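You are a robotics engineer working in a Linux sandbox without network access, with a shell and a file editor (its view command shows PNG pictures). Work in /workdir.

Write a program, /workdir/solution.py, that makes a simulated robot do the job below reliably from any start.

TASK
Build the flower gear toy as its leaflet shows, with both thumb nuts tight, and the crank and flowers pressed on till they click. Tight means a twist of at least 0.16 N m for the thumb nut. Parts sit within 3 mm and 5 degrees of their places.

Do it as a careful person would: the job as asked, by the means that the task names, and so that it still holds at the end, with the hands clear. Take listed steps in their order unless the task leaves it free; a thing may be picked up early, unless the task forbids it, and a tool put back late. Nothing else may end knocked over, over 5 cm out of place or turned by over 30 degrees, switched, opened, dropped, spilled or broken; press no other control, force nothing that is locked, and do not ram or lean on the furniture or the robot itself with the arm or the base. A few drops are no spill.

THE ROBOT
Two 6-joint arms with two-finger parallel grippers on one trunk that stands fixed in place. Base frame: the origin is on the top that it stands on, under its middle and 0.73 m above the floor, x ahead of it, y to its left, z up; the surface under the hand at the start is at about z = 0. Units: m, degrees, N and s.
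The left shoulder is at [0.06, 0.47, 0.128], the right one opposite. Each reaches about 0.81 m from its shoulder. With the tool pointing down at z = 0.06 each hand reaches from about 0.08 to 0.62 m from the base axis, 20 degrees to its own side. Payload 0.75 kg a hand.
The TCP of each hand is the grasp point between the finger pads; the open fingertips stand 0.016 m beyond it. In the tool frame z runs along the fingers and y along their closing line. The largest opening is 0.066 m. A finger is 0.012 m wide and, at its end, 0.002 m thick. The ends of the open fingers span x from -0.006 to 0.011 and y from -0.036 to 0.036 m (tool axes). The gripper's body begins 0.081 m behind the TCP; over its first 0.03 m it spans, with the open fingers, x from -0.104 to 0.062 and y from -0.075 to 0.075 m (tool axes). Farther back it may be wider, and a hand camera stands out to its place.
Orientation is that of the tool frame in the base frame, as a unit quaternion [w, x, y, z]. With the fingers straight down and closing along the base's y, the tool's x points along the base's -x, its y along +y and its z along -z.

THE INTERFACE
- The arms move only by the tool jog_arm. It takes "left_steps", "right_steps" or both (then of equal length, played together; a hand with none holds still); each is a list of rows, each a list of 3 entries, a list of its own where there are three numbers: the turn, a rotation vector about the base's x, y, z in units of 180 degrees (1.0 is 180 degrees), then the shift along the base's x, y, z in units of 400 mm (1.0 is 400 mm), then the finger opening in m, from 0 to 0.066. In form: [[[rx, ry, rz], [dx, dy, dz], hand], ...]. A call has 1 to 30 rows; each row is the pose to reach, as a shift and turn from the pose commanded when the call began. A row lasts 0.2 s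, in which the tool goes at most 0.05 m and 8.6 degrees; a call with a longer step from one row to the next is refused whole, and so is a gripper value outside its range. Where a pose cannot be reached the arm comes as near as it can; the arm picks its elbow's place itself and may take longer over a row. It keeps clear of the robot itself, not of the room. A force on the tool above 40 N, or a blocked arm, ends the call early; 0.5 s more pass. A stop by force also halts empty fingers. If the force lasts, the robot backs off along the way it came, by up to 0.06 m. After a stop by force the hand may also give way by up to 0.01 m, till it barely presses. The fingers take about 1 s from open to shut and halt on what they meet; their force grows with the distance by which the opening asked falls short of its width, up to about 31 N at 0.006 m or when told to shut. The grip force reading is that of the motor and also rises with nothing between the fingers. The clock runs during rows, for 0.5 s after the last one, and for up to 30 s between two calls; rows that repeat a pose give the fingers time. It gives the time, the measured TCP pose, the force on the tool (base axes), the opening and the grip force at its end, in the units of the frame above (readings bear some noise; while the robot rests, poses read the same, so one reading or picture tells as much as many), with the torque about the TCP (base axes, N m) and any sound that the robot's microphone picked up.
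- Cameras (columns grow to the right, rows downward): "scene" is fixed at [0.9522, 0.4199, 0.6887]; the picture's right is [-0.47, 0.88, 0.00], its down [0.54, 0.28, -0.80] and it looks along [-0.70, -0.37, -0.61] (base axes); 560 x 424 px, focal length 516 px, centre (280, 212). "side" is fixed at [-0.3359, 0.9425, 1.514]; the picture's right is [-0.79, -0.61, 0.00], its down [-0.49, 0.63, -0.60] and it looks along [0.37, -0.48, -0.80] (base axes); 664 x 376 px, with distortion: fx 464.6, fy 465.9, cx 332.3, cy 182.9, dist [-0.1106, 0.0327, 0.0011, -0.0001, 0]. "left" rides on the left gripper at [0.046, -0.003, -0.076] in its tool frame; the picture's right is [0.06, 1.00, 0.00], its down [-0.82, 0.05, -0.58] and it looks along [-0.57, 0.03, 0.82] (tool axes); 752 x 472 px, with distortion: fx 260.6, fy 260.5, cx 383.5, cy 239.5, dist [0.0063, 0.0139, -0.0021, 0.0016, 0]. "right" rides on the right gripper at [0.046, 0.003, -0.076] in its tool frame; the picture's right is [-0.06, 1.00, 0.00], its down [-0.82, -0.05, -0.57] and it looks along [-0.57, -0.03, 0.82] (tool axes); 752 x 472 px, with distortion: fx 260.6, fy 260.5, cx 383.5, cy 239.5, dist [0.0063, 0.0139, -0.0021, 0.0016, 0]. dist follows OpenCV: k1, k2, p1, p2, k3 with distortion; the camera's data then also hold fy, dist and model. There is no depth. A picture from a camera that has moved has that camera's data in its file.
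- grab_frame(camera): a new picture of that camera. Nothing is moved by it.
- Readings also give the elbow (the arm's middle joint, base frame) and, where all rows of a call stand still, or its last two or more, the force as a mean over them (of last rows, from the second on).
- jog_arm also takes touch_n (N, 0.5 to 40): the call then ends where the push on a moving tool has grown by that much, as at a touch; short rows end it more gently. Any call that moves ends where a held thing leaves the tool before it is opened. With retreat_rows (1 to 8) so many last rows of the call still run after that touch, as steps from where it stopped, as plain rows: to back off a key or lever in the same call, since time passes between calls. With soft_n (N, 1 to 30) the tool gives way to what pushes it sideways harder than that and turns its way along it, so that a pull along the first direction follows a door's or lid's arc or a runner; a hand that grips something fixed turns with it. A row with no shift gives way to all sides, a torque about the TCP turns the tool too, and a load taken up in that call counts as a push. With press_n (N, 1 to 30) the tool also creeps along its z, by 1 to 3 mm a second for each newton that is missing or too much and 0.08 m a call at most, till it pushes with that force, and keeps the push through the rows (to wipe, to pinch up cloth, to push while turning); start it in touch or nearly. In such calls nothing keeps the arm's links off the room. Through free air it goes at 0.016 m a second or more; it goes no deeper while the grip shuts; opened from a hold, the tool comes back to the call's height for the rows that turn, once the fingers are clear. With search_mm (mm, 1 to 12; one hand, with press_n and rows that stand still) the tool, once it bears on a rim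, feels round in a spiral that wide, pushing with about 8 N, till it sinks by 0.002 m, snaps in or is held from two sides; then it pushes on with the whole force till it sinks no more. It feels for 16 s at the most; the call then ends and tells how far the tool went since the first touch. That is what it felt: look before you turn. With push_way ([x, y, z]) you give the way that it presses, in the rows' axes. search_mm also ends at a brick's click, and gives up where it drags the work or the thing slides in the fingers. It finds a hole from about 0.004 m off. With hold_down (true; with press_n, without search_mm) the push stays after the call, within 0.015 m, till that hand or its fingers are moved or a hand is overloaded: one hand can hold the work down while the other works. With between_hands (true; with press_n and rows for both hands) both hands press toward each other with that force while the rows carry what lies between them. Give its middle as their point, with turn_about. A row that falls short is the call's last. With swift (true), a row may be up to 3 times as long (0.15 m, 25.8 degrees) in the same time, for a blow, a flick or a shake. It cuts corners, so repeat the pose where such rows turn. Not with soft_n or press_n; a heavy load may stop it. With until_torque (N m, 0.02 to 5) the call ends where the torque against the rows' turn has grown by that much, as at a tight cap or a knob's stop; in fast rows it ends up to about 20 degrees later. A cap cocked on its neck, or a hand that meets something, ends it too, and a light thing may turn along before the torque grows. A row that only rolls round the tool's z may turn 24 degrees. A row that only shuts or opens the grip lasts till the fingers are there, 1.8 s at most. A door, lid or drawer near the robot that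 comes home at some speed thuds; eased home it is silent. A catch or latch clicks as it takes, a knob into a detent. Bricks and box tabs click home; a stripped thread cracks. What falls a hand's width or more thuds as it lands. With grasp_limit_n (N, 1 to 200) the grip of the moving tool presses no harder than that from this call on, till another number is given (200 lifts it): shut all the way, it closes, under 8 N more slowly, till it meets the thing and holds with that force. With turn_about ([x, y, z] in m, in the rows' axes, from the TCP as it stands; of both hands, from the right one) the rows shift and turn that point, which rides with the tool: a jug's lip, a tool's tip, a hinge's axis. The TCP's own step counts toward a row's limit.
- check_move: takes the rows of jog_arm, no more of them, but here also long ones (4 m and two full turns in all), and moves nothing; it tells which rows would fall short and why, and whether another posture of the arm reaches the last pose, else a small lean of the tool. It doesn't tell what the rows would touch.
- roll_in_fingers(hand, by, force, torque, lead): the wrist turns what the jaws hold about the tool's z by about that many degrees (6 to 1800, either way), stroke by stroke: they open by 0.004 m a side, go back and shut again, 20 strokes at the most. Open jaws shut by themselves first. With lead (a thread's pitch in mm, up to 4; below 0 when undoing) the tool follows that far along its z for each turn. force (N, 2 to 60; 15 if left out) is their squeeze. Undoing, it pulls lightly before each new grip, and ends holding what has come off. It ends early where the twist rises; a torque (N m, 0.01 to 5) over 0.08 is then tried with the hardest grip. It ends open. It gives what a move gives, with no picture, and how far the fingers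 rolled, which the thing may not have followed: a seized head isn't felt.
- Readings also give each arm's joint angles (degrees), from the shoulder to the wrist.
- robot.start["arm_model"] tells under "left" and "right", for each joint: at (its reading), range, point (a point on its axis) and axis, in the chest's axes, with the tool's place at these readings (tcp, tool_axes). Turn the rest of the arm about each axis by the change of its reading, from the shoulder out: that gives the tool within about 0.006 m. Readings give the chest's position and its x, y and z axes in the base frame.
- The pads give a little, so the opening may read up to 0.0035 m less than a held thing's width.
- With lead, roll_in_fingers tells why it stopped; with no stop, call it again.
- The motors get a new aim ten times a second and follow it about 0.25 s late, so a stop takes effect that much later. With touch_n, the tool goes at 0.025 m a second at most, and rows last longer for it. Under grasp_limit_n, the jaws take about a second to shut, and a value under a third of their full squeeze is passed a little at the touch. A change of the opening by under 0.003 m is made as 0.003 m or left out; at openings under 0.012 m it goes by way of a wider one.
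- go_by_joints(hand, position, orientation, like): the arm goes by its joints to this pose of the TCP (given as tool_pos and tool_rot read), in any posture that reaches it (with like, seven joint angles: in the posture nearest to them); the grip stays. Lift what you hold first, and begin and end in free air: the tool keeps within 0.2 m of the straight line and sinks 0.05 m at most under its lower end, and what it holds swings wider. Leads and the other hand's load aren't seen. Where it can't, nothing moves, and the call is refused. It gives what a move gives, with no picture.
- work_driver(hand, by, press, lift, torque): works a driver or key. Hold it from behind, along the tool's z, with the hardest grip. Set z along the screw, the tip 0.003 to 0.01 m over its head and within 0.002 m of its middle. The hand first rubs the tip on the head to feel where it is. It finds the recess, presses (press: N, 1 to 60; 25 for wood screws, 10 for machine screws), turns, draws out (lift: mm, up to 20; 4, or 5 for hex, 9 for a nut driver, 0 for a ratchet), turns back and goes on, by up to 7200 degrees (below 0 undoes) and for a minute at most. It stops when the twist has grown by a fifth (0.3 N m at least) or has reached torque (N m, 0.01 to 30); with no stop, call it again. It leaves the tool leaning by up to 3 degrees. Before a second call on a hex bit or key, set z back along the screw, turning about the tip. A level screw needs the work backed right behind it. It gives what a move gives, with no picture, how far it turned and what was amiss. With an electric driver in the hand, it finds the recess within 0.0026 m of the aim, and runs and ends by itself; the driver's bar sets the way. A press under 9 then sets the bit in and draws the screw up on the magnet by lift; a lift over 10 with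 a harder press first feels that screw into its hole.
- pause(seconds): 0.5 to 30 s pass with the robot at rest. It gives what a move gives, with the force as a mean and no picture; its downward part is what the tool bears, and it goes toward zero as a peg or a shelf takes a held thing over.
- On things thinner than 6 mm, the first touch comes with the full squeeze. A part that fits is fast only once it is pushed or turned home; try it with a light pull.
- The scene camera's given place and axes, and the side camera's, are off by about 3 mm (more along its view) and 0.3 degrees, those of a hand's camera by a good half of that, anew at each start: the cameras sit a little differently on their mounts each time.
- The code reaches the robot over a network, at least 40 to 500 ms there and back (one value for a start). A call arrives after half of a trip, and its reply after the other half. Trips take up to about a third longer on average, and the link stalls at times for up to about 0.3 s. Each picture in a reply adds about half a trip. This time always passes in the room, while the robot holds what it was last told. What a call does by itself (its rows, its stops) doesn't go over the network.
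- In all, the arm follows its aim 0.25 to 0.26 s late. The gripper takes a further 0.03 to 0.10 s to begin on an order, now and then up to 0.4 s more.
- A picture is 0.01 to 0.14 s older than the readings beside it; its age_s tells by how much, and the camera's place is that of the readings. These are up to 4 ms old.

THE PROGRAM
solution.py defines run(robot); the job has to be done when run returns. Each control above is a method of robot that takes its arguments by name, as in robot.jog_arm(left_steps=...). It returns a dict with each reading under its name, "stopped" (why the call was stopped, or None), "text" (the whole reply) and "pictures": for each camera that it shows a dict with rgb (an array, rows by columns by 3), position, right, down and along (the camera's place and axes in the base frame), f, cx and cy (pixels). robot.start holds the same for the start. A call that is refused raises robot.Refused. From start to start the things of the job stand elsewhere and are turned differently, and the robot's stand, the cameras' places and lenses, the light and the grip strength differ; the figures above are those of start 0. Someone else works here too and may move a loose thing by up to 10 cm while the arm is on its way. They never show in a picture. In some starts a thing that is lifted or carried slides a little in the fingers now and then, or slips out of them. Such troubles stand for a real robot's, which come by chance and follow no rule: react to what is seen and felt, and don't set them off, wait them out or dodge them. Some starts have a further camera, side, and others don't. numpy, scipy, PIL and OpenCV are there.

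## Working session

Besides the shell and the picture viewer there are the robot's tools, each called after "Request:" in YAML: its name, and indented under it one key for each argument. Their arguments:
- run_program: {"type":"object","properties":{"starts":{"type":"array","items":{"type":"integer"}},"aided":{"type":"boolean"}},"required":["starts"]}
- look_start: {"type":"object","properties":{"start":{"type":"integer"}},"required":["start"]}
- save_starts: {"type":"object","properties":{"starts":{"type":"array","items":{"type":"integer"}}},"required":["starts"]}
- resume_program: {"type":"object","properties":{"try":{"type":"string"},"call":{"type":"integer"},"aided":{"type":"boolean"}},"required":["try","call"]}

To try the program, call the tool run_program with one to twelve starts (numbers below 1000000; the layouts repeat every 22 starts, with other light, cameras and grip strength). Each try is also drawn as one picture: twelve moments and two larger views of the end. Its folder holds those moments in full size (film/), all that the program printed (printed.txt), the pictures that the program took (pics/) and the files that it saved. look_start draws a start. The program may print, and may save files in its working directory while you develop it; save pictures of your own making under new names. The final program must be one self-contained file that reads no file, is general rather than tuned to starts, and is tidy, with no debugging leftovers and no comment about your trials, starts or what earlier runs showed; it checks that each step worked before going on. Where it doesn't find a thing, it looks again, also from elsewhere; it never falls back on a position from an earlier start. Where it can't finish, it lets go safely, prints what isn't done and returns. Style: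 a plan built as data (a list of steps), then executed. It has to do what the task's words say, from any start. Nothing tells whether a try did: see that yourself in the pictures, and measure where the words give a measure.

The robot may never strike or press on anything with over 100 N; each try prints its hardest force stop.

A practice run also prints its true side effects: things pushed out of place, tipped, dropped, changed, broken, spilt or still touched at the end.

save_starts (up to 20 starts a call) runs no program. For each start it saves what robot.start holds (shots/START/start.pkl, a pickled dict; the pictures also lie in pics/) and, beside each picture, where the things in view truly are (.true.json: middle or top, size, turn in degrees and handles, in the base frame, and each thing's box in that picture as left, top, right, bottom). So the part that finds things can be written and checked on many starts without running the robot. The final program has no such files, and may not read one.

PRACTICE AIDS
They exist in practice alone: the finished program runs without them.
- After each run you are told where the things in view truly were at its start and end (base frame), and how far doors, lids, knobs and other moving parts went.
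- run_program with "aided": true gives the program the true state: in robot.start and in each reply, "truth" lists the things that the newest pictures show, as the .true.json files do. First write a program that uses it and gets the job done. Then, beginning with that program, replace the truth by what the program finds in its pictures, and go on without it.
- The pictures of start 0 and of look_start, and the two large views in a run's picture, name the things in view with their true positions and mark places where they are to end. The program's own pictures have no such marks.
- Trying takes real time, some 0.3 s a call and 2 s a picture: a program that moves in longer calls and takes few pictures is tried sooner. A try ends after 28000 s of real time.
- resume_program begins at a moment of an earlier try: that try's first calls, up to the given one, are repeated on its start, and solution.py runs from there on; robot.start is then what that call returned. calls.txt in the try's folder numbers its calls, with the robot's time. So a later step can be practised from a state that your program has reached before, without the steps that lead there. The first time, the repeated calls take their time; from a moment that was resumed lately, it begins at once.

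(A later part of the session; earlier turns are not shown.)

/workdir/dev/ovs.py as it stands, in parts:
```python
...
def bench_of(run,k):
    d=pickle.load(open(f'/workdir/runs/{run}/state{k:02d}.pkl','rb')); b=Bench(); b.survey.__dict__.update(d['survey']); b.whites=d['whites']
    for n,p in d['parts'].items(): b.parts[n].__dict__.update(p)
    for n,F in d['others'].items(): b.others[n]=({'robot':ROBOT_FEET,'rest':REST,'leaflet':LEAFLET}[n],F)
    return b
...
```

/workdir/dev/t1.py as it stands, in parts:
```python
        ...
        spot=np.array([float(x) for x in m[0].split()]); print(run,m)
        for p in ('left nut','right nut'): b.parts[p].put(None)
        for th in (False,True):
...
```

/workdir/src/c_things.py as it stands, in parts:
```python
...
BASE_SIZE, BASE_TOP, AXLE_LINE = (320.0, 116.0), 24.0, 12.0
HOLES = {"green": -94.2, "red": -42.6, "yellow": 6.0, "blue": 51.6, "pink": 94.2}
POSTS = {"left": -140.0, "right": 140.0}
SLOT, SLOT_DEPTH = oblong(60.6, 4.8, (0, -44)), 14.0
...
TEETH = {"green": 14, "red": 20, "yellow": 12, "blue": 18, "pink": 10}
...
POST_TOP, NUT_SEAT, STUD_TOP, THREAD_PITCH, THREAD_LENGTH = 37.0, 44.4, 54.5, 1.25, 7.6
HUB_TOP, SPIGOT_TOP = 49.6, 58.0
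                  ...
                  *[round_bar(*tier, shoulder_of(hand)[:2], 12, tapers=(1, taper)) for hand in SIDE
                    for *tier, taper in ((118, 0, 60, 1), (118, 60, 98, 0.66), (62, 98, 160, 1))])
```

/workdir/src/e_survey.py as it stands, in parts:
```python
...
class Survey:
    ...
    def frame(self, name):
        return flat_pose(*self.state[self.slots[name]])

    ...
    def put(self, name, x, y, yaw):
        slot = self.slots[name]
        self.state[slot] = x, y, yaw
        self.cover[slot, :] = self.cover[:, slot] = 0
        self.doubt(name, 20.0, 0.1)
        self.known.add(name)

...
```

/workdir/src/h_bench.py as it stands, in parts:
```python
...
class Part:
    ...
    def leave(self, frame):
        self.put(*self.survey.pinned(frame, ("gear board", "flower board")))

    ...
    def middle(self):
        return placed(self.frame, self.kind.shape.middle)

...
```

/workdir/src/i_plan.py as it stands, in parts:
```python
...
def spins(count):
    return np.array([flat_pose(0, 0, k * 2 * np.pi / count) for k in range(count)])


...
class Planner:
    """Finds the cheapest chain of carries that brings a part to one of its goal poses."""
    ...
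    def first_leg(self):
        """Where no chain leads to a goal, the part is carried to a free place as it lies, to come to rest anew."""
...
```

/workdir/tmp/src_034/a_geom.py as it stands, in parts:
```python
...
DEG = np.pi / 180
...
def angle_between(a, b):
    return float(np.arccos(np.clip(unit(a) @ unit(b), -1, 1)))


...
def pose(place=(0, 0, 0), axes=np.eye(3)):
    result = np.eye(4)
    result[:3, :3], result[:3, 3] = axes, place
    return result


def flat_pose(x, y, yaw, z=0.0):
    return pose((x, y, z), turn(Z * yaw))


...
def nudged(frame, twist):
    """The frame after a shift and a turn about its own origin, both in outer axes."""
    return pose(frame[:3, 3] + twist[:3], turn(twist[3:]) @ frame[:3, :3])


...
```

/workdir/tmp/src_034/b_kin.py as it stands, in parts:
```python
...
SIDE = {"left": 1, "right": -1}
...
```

```bash
cd /workdir; sed -i 's/((118, 0, 60, 1), (118, 60, 98, 0.66), (62, 98, 160, 1))/((122, 0, 60, 1), (122, 60, 98, 0.64), (62, 98, 160, 1))/' src/c_things.py; cd dev; cat > t_plan2.py <<'EOF'
from ovs import *
import i_plan,k_job,h_bench,time,glob
i_plan.log=lambda *a:0
def describe(T): return 't%d y%d'%(angle_between(T[:3,2],-Z)/DEG,np.arctan2(-T[0,1],T[1,1])/DEG)
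def seat_of(name):
    c=name.split()[0]
    if 'axle' in name: return pose((HOLES[c],AXLE_LINE,10)),24,SIDE,4.0
    if 'gear' in name: return flat_pose(HOLES[c],AXLE_LINE,0,BASE_TOP),TEETH[c],SIDE,4.0
    if name=='strip': return pose((0,AXLE_LINE,POST_TOP)),1,SIDE,4.0
    if 'nut' in name: return pose((POSTS[c],AXLE_LINE,NUT_SEAT)),12,[c],400.0
    if name=='sign': return pose((*SLOT.mean(0),10)),1,SIDE,4.0
    return pose((HOLES['green' if name=='crank' else c],AXLE_LINE,HUB_TOP)),24,SIDE,4.0
ORDER=[f'{c} axle' for c in HOLES]+[f'{c} gear' for c in("red","blue","green","yellow","pink")]+['strip','right nut','left nut']+[f'{c} flower' for c in("blue","red","yellow","pink")]+['crank','sign']
rng=np.random.default_rng(0)
for run in sys.argv[2:]:
    b=bench_of(run,1); out=[]
    for name in ORDER:
        p=b.parts[name]; F,n,fit,lean=seat_of(name)
        if p.local is None: out.append(name+' MISSING'); continue
        F0=p.frame; res=[]
        for k in range(int(sys.argv[1]) if not p.slim else 1):
            p.leave(nudged(F0,rng.normal(size=6)*[.7,.7,.5,DEG,DEG,DEG]*(k>0)))
            pl=Planner(b,p,b.survey.frame('base')@F@spins(n),fit,lean); costs=[]
            i_plan.log=lambda *a:costs.append(a[0].split()[1]+'/%d'%a[1])
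            leg=pl.first_leg()
            res.append('NONE' if leg is None else ('shift ' if pl.goals.shape[0]!=n else '')+costs[-1])
        if any(r[0] in'Ns' or float(r.split('/')[0])>19 for r in res): out.append(f'{name} {p.middle.round()} {res}')
        p.put(F,'base')
        if name=='strip': b.survey.known.discard('strip')
    print(run,int(run.split('start')[1])%22,out,flush=True)
EOF
ls -d ../runs/03[134]* | xargs -n1 basename | tr '\n' ' '; export OMP_NUM_THREADS=1 OPENBLAS_NUM_THREADS=1; (python3 t_plan2.py 3 034_start59 034_start61 031_start44 031_start45 034_start46 031_start47 031_start48 031_start49 031_start50 033_start51 033_start52 033_start70 > /tmp/o1.txt 2>&1 & python3 t_plan2.py 3 033_start53 033_start54 033_start55 033_start56 034_start57 034_start58 034_start60 034_start63 034_start64 034_start65 034_start92 > /tmp/o2.txt 2>&1; wait); cat /tmp/o1.txt /tmp/o2.txt
```

```text
031_start44 031_start45 031_start47 031_start48 031_start49 031_start50 033_start51 033_start52 033_start53 033_start54 033_start55 033_start56 033_start66 033_start70 034_start46 034_start57 034_start58 034_start59 034_start60 034_start61 034_start62 034_start63 034_start64 034_start65 034_start77 034_start92 034_start59 15 ["pink flower [ 132. -300.   12.] ['24.4/3', '24.3/3', '24.4/3']", "crank [ 293. -158.   16.] ['shift 14.3/1', 'shift 13.6/1', 'shift 9.7/1']"]
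034_start61 17 ["pink flower [ 475. -348.   11.] ['24.1/3', '24.0/3', '24.0/3']", "crank [ 332. -209.   17.] ['shift 10.7/1', 'shift 9.1/1', 'shift 9.5/1']"]
031_start44 0 ["crank [ 290. -341.   25.] ['18.7/1', '17.5/1', '19.9/2']"]
031_start45 1 []
034_start46 2 ["crank [ 386. -178.    7.] ['19.6/2', '19.7/2', '20.2/2']"]
031_start47 3 ["red flower [ 482. -425.   13.] ['23.5/3', '23.5/3', '23.4/3']", "pink flower [ 433. -148.   17.] ['21.0/3', '21.0/3', '21.0/3']", "crank [ 313. -200.   26.] ['20.6/2', '21.4/2', '20.7/2']"]
031_start48 4 ['right nut MISSING', "blue flower [ 189. -423.   14.] ['21.9/3', '22.3/3', '22.2/3']", "yellow flower [ 374. -518.   12.] ['24.0/3', '24.1/3', '24.1/3']"]
031_start49 5 ["crank [ 434. -213.    8.] ['20.1/2', '20.2/2', '20.0/2']"]
031_start50 6 ["crank [ 332. -503.    8.] ['20.2/2', '20.2/2', '20.4/2']"]
033_start51 7 ["crank [ 427. -409.   16.] ['23.1/2', '23.0/2', '19.5/1']"]
033_start52 8 ["pink flower [ 462. -455.   11.] ['24.2/3', '24.2/3', '24.1/3']"]
033_start70 4 ["left nut [ 247. -201.   14.] ['21.2/3', '20.6/3', '21.0/3']", "blue flower [ 189. -423.   15.] ['22.1/3', '22.3/3', '21.5/3']", "yellow flower [ 375. -517.   11.] ['24.0/3', '24.0/3', '24.1/3']"]
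033_start53 9 ["blue flower [ 500. -434.   11.] ['24.0/3', '24.0/3', '23.9/3']", "crank [ 294. -320.   25.] ['20.0/2', '19.9/2', '20.4/2']"]
033_start54 10 ["crank [ 333. -346.   26.] ['19.0/1', '19.9/2', '18.0/1']"]
033_start55 11 ["crank [ 325. -364.   25.] ['20.1/2', '19.9/2', '20.1/2']"]
033_start56 12 ["pink flower [ 188. -429.   17.] ['20.9/3', '20.8/3', '21.5/3']", "crank [ 293. -443.   26.] ['19.5/2', '19.5/2', '19.5/2']"]
034_start57 13 ["crank [ 243. -506.    8.] ['19.5/2', '19.8/2', '19.7/2']"]
034_start58 14 ["right nut [ 375. -214.   12.] ['19.1/3', '17.3/2', '19.2/3']", "crank [ 389. -464.   26.] ['18.9/1', '19.8/2', '18.5/1']"]
034_start60 16 ["blue flower [ 326. -514.   11.] ['24.0/3', '23.9/3', '23.7/3']", "pink flower [ 455. -246.   11.] ['24.1/3', '24.0/3', '24.0/3']", "crank [ 266. -433.   25.] ['19.7/2', '20.6/2', '19.7/2']"]
034_start63 19 ["left nut [ 161. -255.    7.] ['24.1/3', '22.8/3', '23.6/3']", "crank [ 388. -359.   26.] ['19.1/1', '19.2/1', '18.5/1']"]
034_start64 20 ["yellow flower [ 454. -181.   12.] ['23.8/3', '23.7/3', '23.8/3']", "pink flower [ 491. -456.   11.] ['24.2/3', '24.2/3', '24.1/3']", "crank [ 318. -497.    9.] ['19.9/2', '19.9/2', '20.0/2']"]
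034_start65 21 []
034_start92 4 ["left nut [ 248. -202.   13.] ['21.3/3', '21.2/3', '21.6/3']", "blue flower [ 187. -423.   15.] ['21.4/3', '21.1/3', '22.8/3']", "yellow flower [ 375. -518.   11.] ['24.0/3', '24.1/3', '24.0/3']"]
```

```bash
cd /workdir && python3 dev/build.py && wc -l src/* solution.py && ls runs | tail -20
```

```text
2222 lines
      0 src/__pycache__
    178 src/a_geom.py
    115 src/b_kin.py
     92 src/c_things.py
    120 src/d_sight.py
    228 src/e_survey.py
    132 src/f_arm.py
    255 src/g_parts.py
    221 src/h_bench.py
    180 src/i_plan.py
    177 src/j_crew.py
    480 src/k_job.py
   2221 solution.py
   4399 totalwc: src/__pycache__: Is a directory
```

```bash
cd /workdir && cat src/k_job.py
```

```text
from j_crew import *


# ---------------------------------------------------------------- both hands: handling the parts

# A part's pose in the base when it is home, how high above that it meets its counterpart, and the number of turns
# about its axis that do as well.
Seat = namedtuple("Seat", "frame entry choices")
LYING = np.r_[2.0, 2.0, 0.7, 2 * DEG, 2 * DEG, 3 * DEG]
SEATED = np.r_[1.0, 1.0, 2.0, 2 * DEG, 2 * DEG, 3 * DEG]
HELD = np.r_[1.5, 0.3, 1.0, 1 * DEG, 3 * DEG, 3 * DEG]
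IN_SLOT = np.r_[2.0, 0.3, 0.4, 2 * DEG, 0.7 * DEG, 0.5 * DEG]
MISFITS = [pose((-0.19 * tilt, 0, height), turn(Y * tilt * DEG)) for height, tilt in ((0, 0), (5, 0), (10, 0), (7, 13.5), (7, -13.5))]
SLIPS = [pose((x, 0, z), turn(Y * tilt * DEG)) for x in (0, -3.5, 3.5, -7, 7) for z in (0, -3, 3, 6) for tilt in (0, -12, 12)]
SLACK, FAINT = 3.5, 0.22
WOUND_BACK, WOUND_UP, CLEAR_OF_NUT, TIGHT = -105 * DEG, 158 * DEG, 43.0, 0.3


class Guess:
    """Where an opening truly is, beside its measured place along some ways, in view of the misses so far."""

    def __init__(self, ways, catch):
        self.ways, self.catch = ways, catch
        self.places = np.stack(np.meshgrid(*[np.arange(-3.6, 3.7, 0.3)] * len(ways)), -1).reshape(-1, len(ways))
        self.odds = 1 / (1 + (self.places ** 2).sum(1) / 2) ** 3

    def chances(self, landing, catch):
        return 1 / (1 + (((self.places - landing) ** 2).sum(-1) / catch ** 2) ** 2)

    def best(self):
        return self.places[np.argmax(self.chances(self.places[:, None], 1.2 * self.catch) @ self.odds)] @ self.ways

    def missed(self, landing):
        self.odds = self.odds * (1 - 0.85 * self.chances(self.ways @ landing, self.catch))


class Carriers(Scouts):
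    def pick(self, hand, part, leg):
        """Takes a part, and lifts it clear."""
        part.put(part.local @ inverse(part.frame) @ leg.start, part.anchor)
        part.failed.append(leg.start @ leg.grip.tool)
        hand.travel(backed(part.frame @ leg.grip.tool), leg.opening[0])
        view = hand.look()
        frame, agrees = hand.study(view, part, LYING, 8)
        log("  before", "%.2f" % agrees, show(twist_between(part.frame, frame)))  #dbg
        if agrees < PLAUSIBLE and (not part.slim or view.fits.get(part.anchor) is False):
            if not part.slim:
                part.put(None)
            raise Trouble(f"the {part.name} is not where it was")
        if not part.slim:
            part.leave(frame)
        target = part.frame @ leg.grip.tool
        hand.slide(backed(target, 16), target)
        missed = twist_between(np.eye(4), inverse(target) @ hand.tool)
        hand.squeeze(0)
        log("  grasp", show(missed), "width", hand.width, leg.grip.hold.width)  #dbg
        if not leg.grip.hold.width - 3.6 < hand.width < leg.grip.hold.width + 2 or hand.width < 1.5:
            raise Trouble(f"the fingers did not close on the {part.name}")
        grasp = leg.grip.tool @ nudged(np.eye(4), missed * [1, 0, 1, 0, 1, 1])
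        hand.held, hand.in_hand, hand.leg = part, inverse(grasp), leg
        if part.kind is STRIP:
            self.survey.known.discard("strip")
        hand.slide(shifted(hand.tool, 22 * Z), step=4.0)

    def study_held(self, hand, spreads=HELD):
        """Takes a picture, and measures in it how the held part sits in the fingers, unless it is too slim for that."""
        view, pads = hand.look(), hand.tool @ pose(PAD - 4 * Z)
        if not hand.held.slim:
            frame, agrees = hand.study(view, hand.held, spreads, 6, pads)
            if agrees < SURE:
                log("  slid? %.2f" % agrees)  #dbg
                frame, agrees = hand.study(view, hand.held, HELD, 6, pads, SLIPS)
            log("  held", "%.2f" % agrees, show(twist_between(hand.in_hand, inverse(hand.tool) @ frame)))  #dbg
            if agrees > FAINT:
                hand.in_hand = inverse(hand.tool) @ frame
                hand.carry()
        return view

    def study_axle(self, hand, seat, play):
        """Looks for the held axle's tip against the bare base. Up to play it is taken to be shifted, beyond that to have swung."""
        hand.travel(self.over_seat(hand, seat, seat.entry + 20) @ pose(12 * Y))
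        off = tip_shift(hand.look(), hand.held.frame, hand.tool[:3, 0])
        shift, pads = np.clip(off, -play, play), pose(PAD - 4 * Z)
        swing = pose(axes=turn(Y * (off - shift) / (hand.in_hand - pads)[2, 3]))
        hand.in_hand = pose(shift * X) @ pads @ swing @ inverse(pads) @ hand.in_hand

    def release(self, hand, opening):
        hand.squeeze(opening)
        hand.held = None
        hand.slide(backed(hand.tool), step=6.0)

    def lay(self, hand, end, opening):
        """Lays the held part down, and sees how it has come to rest."""
        part = hand.held
        floor = placed(end, part.kind.shape.points)[:, 2].min()  #dbg
        hand.travel(shifted(end, 20 * Z) @ inverse(hand.in_hand))
        self.study_held(hand)
        hand.dip(shifted(end, 0.5 * Z) @ inverse(hand.in_hand), 3.0)
        log("  laid at", placed(part.frame, part.kind.shape.points)[:, 2].min() - floor, hand.reply[hand.hand + "_force"])  #dbg
        self.release(hand, opening + 4)
        spot, view = part.middle, hand.look()
        frame, agrees = hand.study(view, part, LYING, 6)
        log("  lies", "%.2f" % agrees, show(twist_between(part.frame, frame)))  #dbg
        part.leave(frame)
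        if agrees < SURE and part.tint:
            part.put(None)
            self.find_at([part], [view], spot)

    def put_away(self, hand):
        """Lays what a hand holds on a free place, or else where it was taken from."""
        part, leg = hand.held, hand.leg
        sunk = max(self.bench.floors(leg.start[:3, 3], 0)) - placed(leg.start, part.kind.shape.points)[:, 2].min()
        way = Planner(self.bench, part).way_down(hand.hand, leg.grip)
        self.lay(hand, *(way or (shifted(leg.start, max(sunk, 0) * Z), leg.opening[0])))

    def bring(self, part, seat, fitters=SIDE, leaning=4.0):
        """Carries a part, changing the grip as needed, till a hand holds it ready for its seat. Gives that hand."""
        for hand in self.hands.values():
            if hand.held is part:
                return hand
        for legs in range(6):
            if part.local is None:
                self.find(part)
            base = self.survey.frame("base")
            leg = Planner(self.bench, part, base @ seat.frame @ spins(seat.choices), fitters, leaning, 4.0 + 3 * legs).first_leg()
            if leg is None:
                raise Trouble(f"the {part.name} cannot be grasped")
            log(" leg", leg.hand, "hold", leg.grip.hold.width, "from", leg.start[:3, 3], describe(leg.start @ leg.grip.tool), "to", leg.end[:3, 3], describe(leg.end @ leg.grip.tool), leg.opening)  #dbg
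            hand = self.use(leg.hand)
            hand.seat = seat._replace(frame=inverse(base) @ leg.end)
            self.pick(hand, part, leg)
            if leg.last:
                return hand
            self.lay(hand, leg.end, leg.opening[1])
        raise Trouble(f"the {part.name} could not be turned the right way up")

    def over_seat(self, hand, seat, height, beside=0):
        return shifted(self.survey.frame("base") @ seat.frame, height * Z + beside) @ inverse(hand.in_hand)

    def off_seat(self, frame, seat):
        return twist_between(self.survey.frame("base") @ seat.frame, frame)

    def engage(self, hand, seat, depth=5.0, ways=np.eye(3)[:2], catch=1.0):
        """Lowers the held part till it has entered this deep. After a miss it lifts it, looks, and tries beside."""
        part, guess, drift = hand.held, Guess(ways, catch), 0 * Z
        hand.clicked = False
        for misses in range(16):
            if part.kind is AXLE:
                self.study_axle(hand, seat, 0.3 if misses else 2.0)
            elif not misses:
                hand.travel(self.over_seat(hand, seat, seat.entry + 22))
                self.study_held(hand)
            aim = guess.best()
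            hand.slide(self.over_seat(hand, seat, seat.entry + 12, aim - drift), step=3.0)
            if self.study_held(hand, HELD / 2).fits.get("base") is False:
                raise Trouble("the base is not where it was")
            hand.dip(self.over_seat(hand, seat, seat.entry - 3, aim - drift), 5.0)
            log("  peck", aim[:2], show(self.off_seat(part.frame, seat)), hand.reply[hand.hand + "_force"])  #dbg
            if 2.5 < seat.entry - self.off_seat(part.frame, seat)[2] < depth:
                hand.send([hand.bearing(part.frame[:3, 3], 13.0)] * 3)
                log("  bear", show(self.off_seat(part.frame, seat)), hand.reply[hand.hand + "_force"])  #dbg
            landing = self.off_seat(part.frame, seat)[:3]
            self.survey.doubt("base", 0.4, 0.15 * DEG)
            if hand.clicked or seat.entry - landing[2] > depth:
                return
            guess.missed(landing)
            drift = drift + 0.3 * (landing - aim) * [1, 1, 0]
        raise Trouble(f"the {part.name} does not go into its place")

    def lower(self, hand, twist):
        """Takes the engaged part down to its seat. Where it catches, it is twisted to and fro by this angle."""
        part, seat = hand.held, hand.seat
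        for swing in (0, 0, twist, 1.5 * twist):
            off = self.off_seat(part.frame, seat)
            beside, height = off[:3] * [0.7, 0.7, 0], max(off[2] - 5, 0)
            if swing:
                hand.slide(*[self.over_seat(hand, seat._replace(frame=seat.frame @ flat_pose(0, 0, side * swing)), height, beside)
                             for side in (1, -1)], step=2.0)
            hand.dip(self.over_seat(hand, seat, -1.0, beside), 4.0)
            log("  down", show(self.off_seat(part.frame, seat)), hand.reply[hand.hand + "_force"])  #dbg
            self.survey.doubt("base", 0.5, 0.2 * DEG)
            if length(self.off_seat(part.frame, seat)[:2]) > 5:
                raise Trouble(f"the {part.name} went beside its place")
            if self.off_seat(part.frame, seat)[2] < SLACK:
                return

    def is_home(self, frame, seat):
        off = self.off_seat(frame, seat)
        return length(off[:2]) < 4.0 and abs(off[2]) < 2.8 and length(off[3:5]) < 4.5 * DEG

    def check_seat(self, part, seat, *details):
        """Makes sure by close pictures that a part is in its place."""
        frame, agrees = self.inspect(part, MISFITS, *details)
        log("  inspected", "%.2f" % agrees, show(self.off_seat(frame, seat)))  #dbg
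        if agrees < FAINT:
            part.put(part.frame if part.slim else None)
            raise Trouble(f"the {part.name} is not to be seen in its place")
        if not self.is_home(frame, seat):
            part.leave(frame)
            raise Trouble(f"the {part.name} is not right in its place")

    def leave_seated(self, hand):
        """Lets go of the seated part, and looks whether it is in its place."""
        part, seat = hand.held, hand.seat
        hand.relax()
        self.release(hand, hand.leg.opening[1])
        part.put(seat.frame, "base")
        frame, agrees = hand.study(hand.look(), part, SEATED, 5)
        log("  seated", "%.2f" % agrees, show(self.off_seat(frame, seat)))  #dbg
        if part.kind is SIGN:
            self.check_seat(part, seat, IN_SLOT, yaw_of(self.survey.frame("base")) + np.arange(60, 121, 15) * DEG)
        elif agrees < PLAUSIBLE or not self.is_home(frame, seat):
            self.check_seat(part, seat)
        elif part.tint:
            part.put(inverse(self.survey.frame("base")) @ frame, "base")

    def mount(self, part, seat, twist):
        hand = self.bring(part, seat)
        self.engage(hand, hand.seat)
        self.lower(hand, twist)
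        self.leave_seated(hand)

    def come_clear(self, keep):
        """Backs the hands off. What they hold is laid down, unless it is to be kept and cannot be taken anew."""
        for hand in self.hands.values():
            hand.relax()
            if hand.held and hand.width < 0.3 * hand.leg.grip.hold.width:
                hand.held.put(None)
                hand.held = None
            if not hand.held and hand.grip == 0:
                hand.squeeze(hand.width + 8)
            if hand.tool[2, 3] < CRUISE - 40:
                hand.slide(shifted(hand.tool, 30 * Z) if hand.held else backed(hand.tool), step=6.0)
            if hand.held and (hand.held.tint or not keep):
                self.put_away(hand)


# ---------------------------------------------------------------- the steps of the job

class Crew(Carriers):
    def fit_axle(self, colour):
        self.mount(self.parts[f"{colour} axle"], Seat(pose((HOLES[colour], AXLE_LINE, 10)), 14, 24), 5 * DEG)

    def fit_gear(self, colour):
        """Its teeth are turned to fall between those of the neighbours that are there."""
        order = list(HOLES)
        neighbours = [other for other in order if abs(order.index(other) - order.index(colour)) == 1
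                      and self.parts[f"{other} gear"].anchor == "base"]
        phase = np.angle(sum(-np.exp(-1j * TEETH[other] * yaw_of(self.parts[f"{other} gear"].local)) for other in neighbours))
        seat = Seat(flat_pose(HOLES[colour], AXLE_LINE, phase / TEETH[colour], BASE_TOP), 20, TEETH[colour])
        self.mount(self.parts[f"{colour} gear"], seat, 7 * DEG)

    def fit_strip(self):
        self.mount(self.parts["strip"], Seat(pose((0, AXLE_LINE, POST_TOP)), STUD_TOP - POST_TOP, 1), 0.7 * DEG)

    def start_nut(self, part, side, seat):
        """Sets a nut on its stud with the wrist wound back, and gives it the first turn."""
        hand = self.bring(part, seat, [side], 400.0)
        rolled = -SIDE[side] * hand.joints_for(self.over_seat(hand, hand.seat, 0))[5]
        seat = hand.seat._replace(frame=hand.seat.frame @ flat_pose(0, 0, rolled - WOUND_BACK))
        for _ in range(3):
            self.engage(hand, seat, 1.3)
            before = self.off_seat(part.frame, seat)[2]
            if hand.roll(WOUND_UP, 12.0, until_torque=0.15):
                hand.reset_aim()
            height = self.off_seat(part.frame, seat)[2]
            log("  first turn", before, height, hand.rolled / DEG)  #dbg
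            if hand.rolled > WOUND_UP - 10 * DEG and height < min(THREAD_LENGTH + 0.3, before - 0.3):
                break
            hand.roll(WOUND_BACK - 10 * DEG, 12.0)
        else:
            raise Trouble(f"the {part.name} does not take the thread")
        hand.held = None
        part.put(shifted(seat.frame, (THREAD_LENGTH - 0.75 * THREAD_PITCH) * Z), "base")
        hand.relax()
        self.wind_back(hand, part)

    def wind_back(self, hand, part):
        """Lets go of a nut, winds the wrist back, and measures how high the nut stands on its stud."""
        hand.squeeze(CLEAR_OF_NUT)
        hand.roll(WOUND_BACK)
        self.survey.doubt("base", 2.5, 0.7 * DEG)
        view = hand.look()
        part.put(inverse(self.survey.frame("base")) @ best_spin(NUT, part.frame, [view], []), "base")
        frame, agrees = hand.study(view, part, np.r_[0.4, 0.4, 1.0, 1 * DEG, 1 * DEG, 10 * DEG], 6)
        log("  nut", "%.2f" % agrees, part.local[2, 3] - NUT_SEAT, frame[2, 3] - NUT_SEAT)  #dbg
        if agrees < PLAUSIBLE:
            hand.slide(backed(hand.tool), step=6.0)
            frame, agrees = self.inspect(part, MISFITS[:2])
            log("  inspected", "%.2f" % agrees, show(twist_between(part.frame, frame)))  #dbg
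            if agrees < PLAUSIBLE or length((frame - part.frame)[:2, 3]) > 3:
                part.put(None)
                raise Trouble(f"the {part.name} did not stay on its stud")
        part.local[2, 3] = frame[2, 3]

    def grip_nut(self, hand, part):
        """Shuts the fingers on a nut that is on its stud, with the wrist wound back."""
        hold = NUT.holds[0]
        above = (hold.centre[2] + PAD[2] - hold.reach) * Z
        if length(part.frame[:3, 3] + above - hand.tool[:3, 3]) > 12 or abs(hand.rolled - WOUND_BACK) > 20 * DEG:
            rolled = -SIDE[hand.hand] * hand.joints_for(pose(part.frame[:3, 3] + above, hanging(0)))[5]
            hand.travel(backed(pose(part.frame[:3, 3] + above, hanging(rolled - WOUND_BACK))), CLEAR_OF_NUT)
            hand.look()
        hand.slide(pose(part.frame[:3, 3] + above, turn_onto(hand.tool[:3, 2], -Z) @ hand.tool[:3, :3]), step=2.0)
        hand.relax(0)

    def wrench(self, hand):
        """Winds the wrist up, little by little, against a nut that has stopped. Tells whether it bore the twist."""
        twists = [0.0]
        while len(twists) < 16 and np.mean(twists[-2:]) < TIGHT and hand.rolled < WOUND_UP + 5 * DEG:
            hand.roll(-SIDE[hand.hand] * hand.aim[5] + 1.0 * DEG)
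            twists.append(hand.twist)
        log("   twists", np.array(twists), hand.rolled / DEG)  #dbg
        return np.mean(twists[-2:]) >= TIGHT

    def tighten_nut(self, part, side):
        """Runs a nut down stroke by stroke, the last of the way slowly, and tries its twist."""
        for stroke in range(16):
            hand = self.use(side)
            self.grip_nut(hand, part)
            quick = min(WOUND_BACK + (part.local[2, 3] - NUT_SEAT - 0.9) / THREAD_PITCH * 2 * np.pi, WOUND_UP)
            stopped = quick > WOUND_BACK + 30 * DEG and hand.roll(quick, until_torque=0.15)
            if not stopped and quick < WOUND_UP:
                stopped = hand.roll(WOUND_UP - 10 * DEG, 4.0, until_torque=0.1)
            part.local[2, 3] -= THREAD_PITCH * (hand.rolled - WOUND_BACK) / (2 * np.pi)
            log("  stroke", hand.rolled / DEG, stopped, "%.2f" % hand.twist, hand.width)  #dbg
            tight = (stopped or hand.twist > 0.17) and self.wrench(hand)
            if stopped:
                hand.squeeze(CLEAR_OF_NUT)
                hand.reset_aim()
            self.wind_back(hand, part)
            height = part.local[2, 3] - NUT_SEAT
            if tight and height > 2.0:
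                raise Trouble(f"the {part.name} binds above its seat")
            if tight:
                return hand.slide(backed(hand.tool), step=6.0)
            if stroke > 2 and height > THREAD_LENGTH - 0.7:
                part.leave(part.frame)
                raise Trouble(f"the {part.name} has not taken the thread")
        raise Trouble(f"the {part.name} does not get tight")

    def fit_nut(self, side):
        part, seat = self.parts[f"{side} nut"], Seat(pose((POSTS[side], AXLE_LINE, NUT_SEAT)), STUD_TOP - NUT_SEAT, 12)
        if part.local is None:
            self.find(part)
        off = self.off_seat(part.frame, seat)
        if length(off[:2]) < 4 and off[2] < THREAD_LENGTH - 0.7 and part.frame[2, 2] > 0.98:
            part.put(shifted(seat.frame, off[2] * Z), "base")
        if part.anchor != "base":
            self.start_nut(part, side, seat)
        self.tighten_nut(part, side)

    def press(self, hand, point, most):
        """Bears down on a point harder and harder till there is a click, and eases off. Tells whether there was one."""
        for aim in [hand.bearing(point, force) for force in range(14, most + 1, 4)]:
            if hand.clicked:
                break
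            if hand.send([aim] * 4):
                hand.reset_aim()
                break
            log("  press", hand.clicked, hand.tool[:3, 3], hand.reply[hand.hand + "_force"], hand.width)  #dbg
        hand.relax()
        return hand.clicked

    def fingertip_pose(self, point):
        """The handiest way to set one corner of the shut fingertips on a point: the side, and the tool's pose."""
        tools = np.array([pose(point - axes @ (corner, 0, PAD[2]), axes) for yaw in range(0, 360, 15)
                          for pitch, corner in ((-6, FINGER[0, 1]), (6, FINGER[0, 2])) for axes in [hanging(yaw * DEG, pitch * DEG)]])
        fingers, solids = hand_points(0), self.bench.near(point, 200)
        room = np.array([clearance(placed(tool, fingers[fingers[:, 2] < 8]), solids, 5.0) for tool in tools])
        costs = np.array([ease(side, self.survey.offsets(side), tools, 2.0) + 0.3 * (5 - room) ** 2 for side in SIDE])
        side, best = np.unravel_index(np.argmin(costs), costs.shape)
        log("  tip", list(SIDE)[side], describe(tools[best]), room[best], costs.min())  #dbg
        return list(SIDE)[side], tools[best]

    def click_cap(self, part):
        """Presses a flower or the crank home with the shut fingertips. Tells whether it clicked."""
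        top = 100 * Z * (1 - part.kind.shape.first_hit(100 * Z, np.zeros((1, 3)))[0])
        side, tool = self.fingertip_pose(placed(part.frame, top))
        hand, tool = self.use(side), inverse(part.frame) @ tool
        hand.clicked = False
        hand.travel(shifted(part.frame @ tool, 25 * Z), 0)
        hand.look()
        hand.slide(shifted(part.frame @ tool, 10 * Z), step=3.0)
        hand.dip(part.frame @ tool, 3.0)
        log("  tips", show(twist_between(part.frame @ tool, hand.tool)))  #dbg
        part.fast = self.press(hand, placed(part.frame, top), 42)
        log("  tips", show(twist_between(part.frame @ tool, hand.tool)))  #dbg
        hand.slide(shifted(hand.tool, 30 * Z), step=6.0)
        self.survey.doubt("base", 0.5, 0.2 * DEG)

    def fit_cap(self, name, colour):
        """Sets a flower or the crank on a gear's spigot. If it is held about its middle, it is pressed on at once."""
        part, seat = self.parts[name], Seat(pose((HOLES[colour], AXLE_LINE, HUB_TOP)), SPIGOT_TOP - HUB_TOP, 24)
        if part.fast:
            return
        if part.anchor != "base":
            hand = self.bring(part, seat)
            self.engage(hand, hand.seat, 4.0)
            part.fast = hand.clicked or hand.leg.grip.hold.centre[0] == 0 and self.press(hand, part.frame[:3, 3], 30)
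            log("  pressed", show(self.off_seat(part.frame, hand.seat)))  #dbg
            self.leave_seated(hand)
        if not part.fast:
            self.click_cap(part)
        if not part.fast:
            self.check_seat(part, seat._replace(frame=flat_pose(*seat.frame[:2, 3], yaw_of(part.local), HUB_TOP)))
            raise Trouble(f"the {name} did not click")

    def fit_sign(self):
        """The sign goes in by the corner under the fingers, is drawn against the slot's end, and is then set upright."""
        hand = self.bring(self.parts["sign"], Seat(pose((*SLOT.mean(0), BASE_TOP - SLOT_DEPTH)), SLOT_DEPTH, 1))
        corner, across = SIGN.shape.high * X, self.survey.frame("base")[:3, 1]

        def tilted(inside, depth, tilt):
            lean = pose(corner + (-inside, 0, SLOT_DEPTH - depth), turn(Y * tilt * DEG))
            return Seat(hand.seat.frame @ lean @ pose(-corner), depth, 1)

        self.engage(hand, tilted(7, 7, 9), 3.5, across[None], 0.5)
        beside = self.off_seat(hand.held.frame, hand.seat)[:3] @ across * across
        hand.slide(*[self.over_seat(hand, tilted(*stage), 0, beside) for stage in ((-4, 6, 9), (-5, 6, 4), (-5, 6, 0), (-4, 11, 0))], step=1.0)
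        log("  upright", show(self.off_seat(hand.held.frame, hand.seat)), hand.reply[hand.hand + "_force"])  #dbg
        hand.dip(self.over_seat(hand, hand.seat, -1.0, self.off_seat(hand.held.frame, hand.seat)[:3] * [1, 1, 0]), 4.0)
        log("  down", show(self.off_seat(hand.held.frame, hand.seat)), hand.reply[hand.hand + "_force"])  #dbg
        self.survey.doubt("base", 3.0, 0.5 * DEG)
        if self.off_seat(hand.held.frame, hand.seat)[2] > SLOT_DEPTH - 5:
            raise Trouble("the sign does not go down into its slot")
        self.leave_seated(hand)

    def recover(self):
        """Brings the hands clear after a trouble, and looks anew where things are."""
        self.come_clear(keep=True)
        if self.bench.seen_parts():
            self.find_parts(self.look_round(self.busy))

    def do(self, action, *details):
        """Carries out one step of the plan, with new tries after troubles. Tells whether it is done."""
        for attempt in range(7):
            try:
                if attempt:
                    self.recover()
                getattr(self, action)(*details)
                return True
            except self.faults as trouble:
                print(f"{wording(action, *details)}: {trouble}")
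                log("TROUBLE", action, details, "call", self.robot.calls, trouble, "" if isinstance(trouble, Trouble) else traceback.format_exc())  #dbg
        return False

    def withdraw(self):
        """Leaves both hands empty and clear of everything."""
        for _ in range(3):
            try:
                self.come_clear(keep=False)
                for hand in self.hands.values():
                    self.park(hand)
                return
            except self.faults as trouble:
                print(f"withdraw: {trouble}")
                log("TROUBLE withdraw", trouble, traceback.format_exc())  #dbg
        for hand in self.hands.values():
            hand.squeeze(hand.width + 10)


def wording(action, *details):
    return " ".join([action.replace("_", " "), *details[:1]])


PLAN = ([("survey_table",)]
        + [("fit_axle", colour) for colour in HOLES]
        + [("fit_gear", colour) for colour in ("red", "blue", "green", "yellow", "pink")]
        + [("fit_strip",), ("fit_nut", "right"), ("fit_nut", "left")]
        + [("fit_cap", f"{colour} flower", colour) for colour in ("blue", "red", "yellow", "pink")]
        + [("fit_cap", "crank", "green"), ("fit_sign",)])


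def run(robot):
    crew, steps = Crew(robot), list(PLAN)
    while steps and crew.do(*steps[0]):
        steps.pop(0)
    crew.withdraw()
    print("Not done: " + "; ".join(wording(*step) for step in steps) if steps else "The toy is built.")
```

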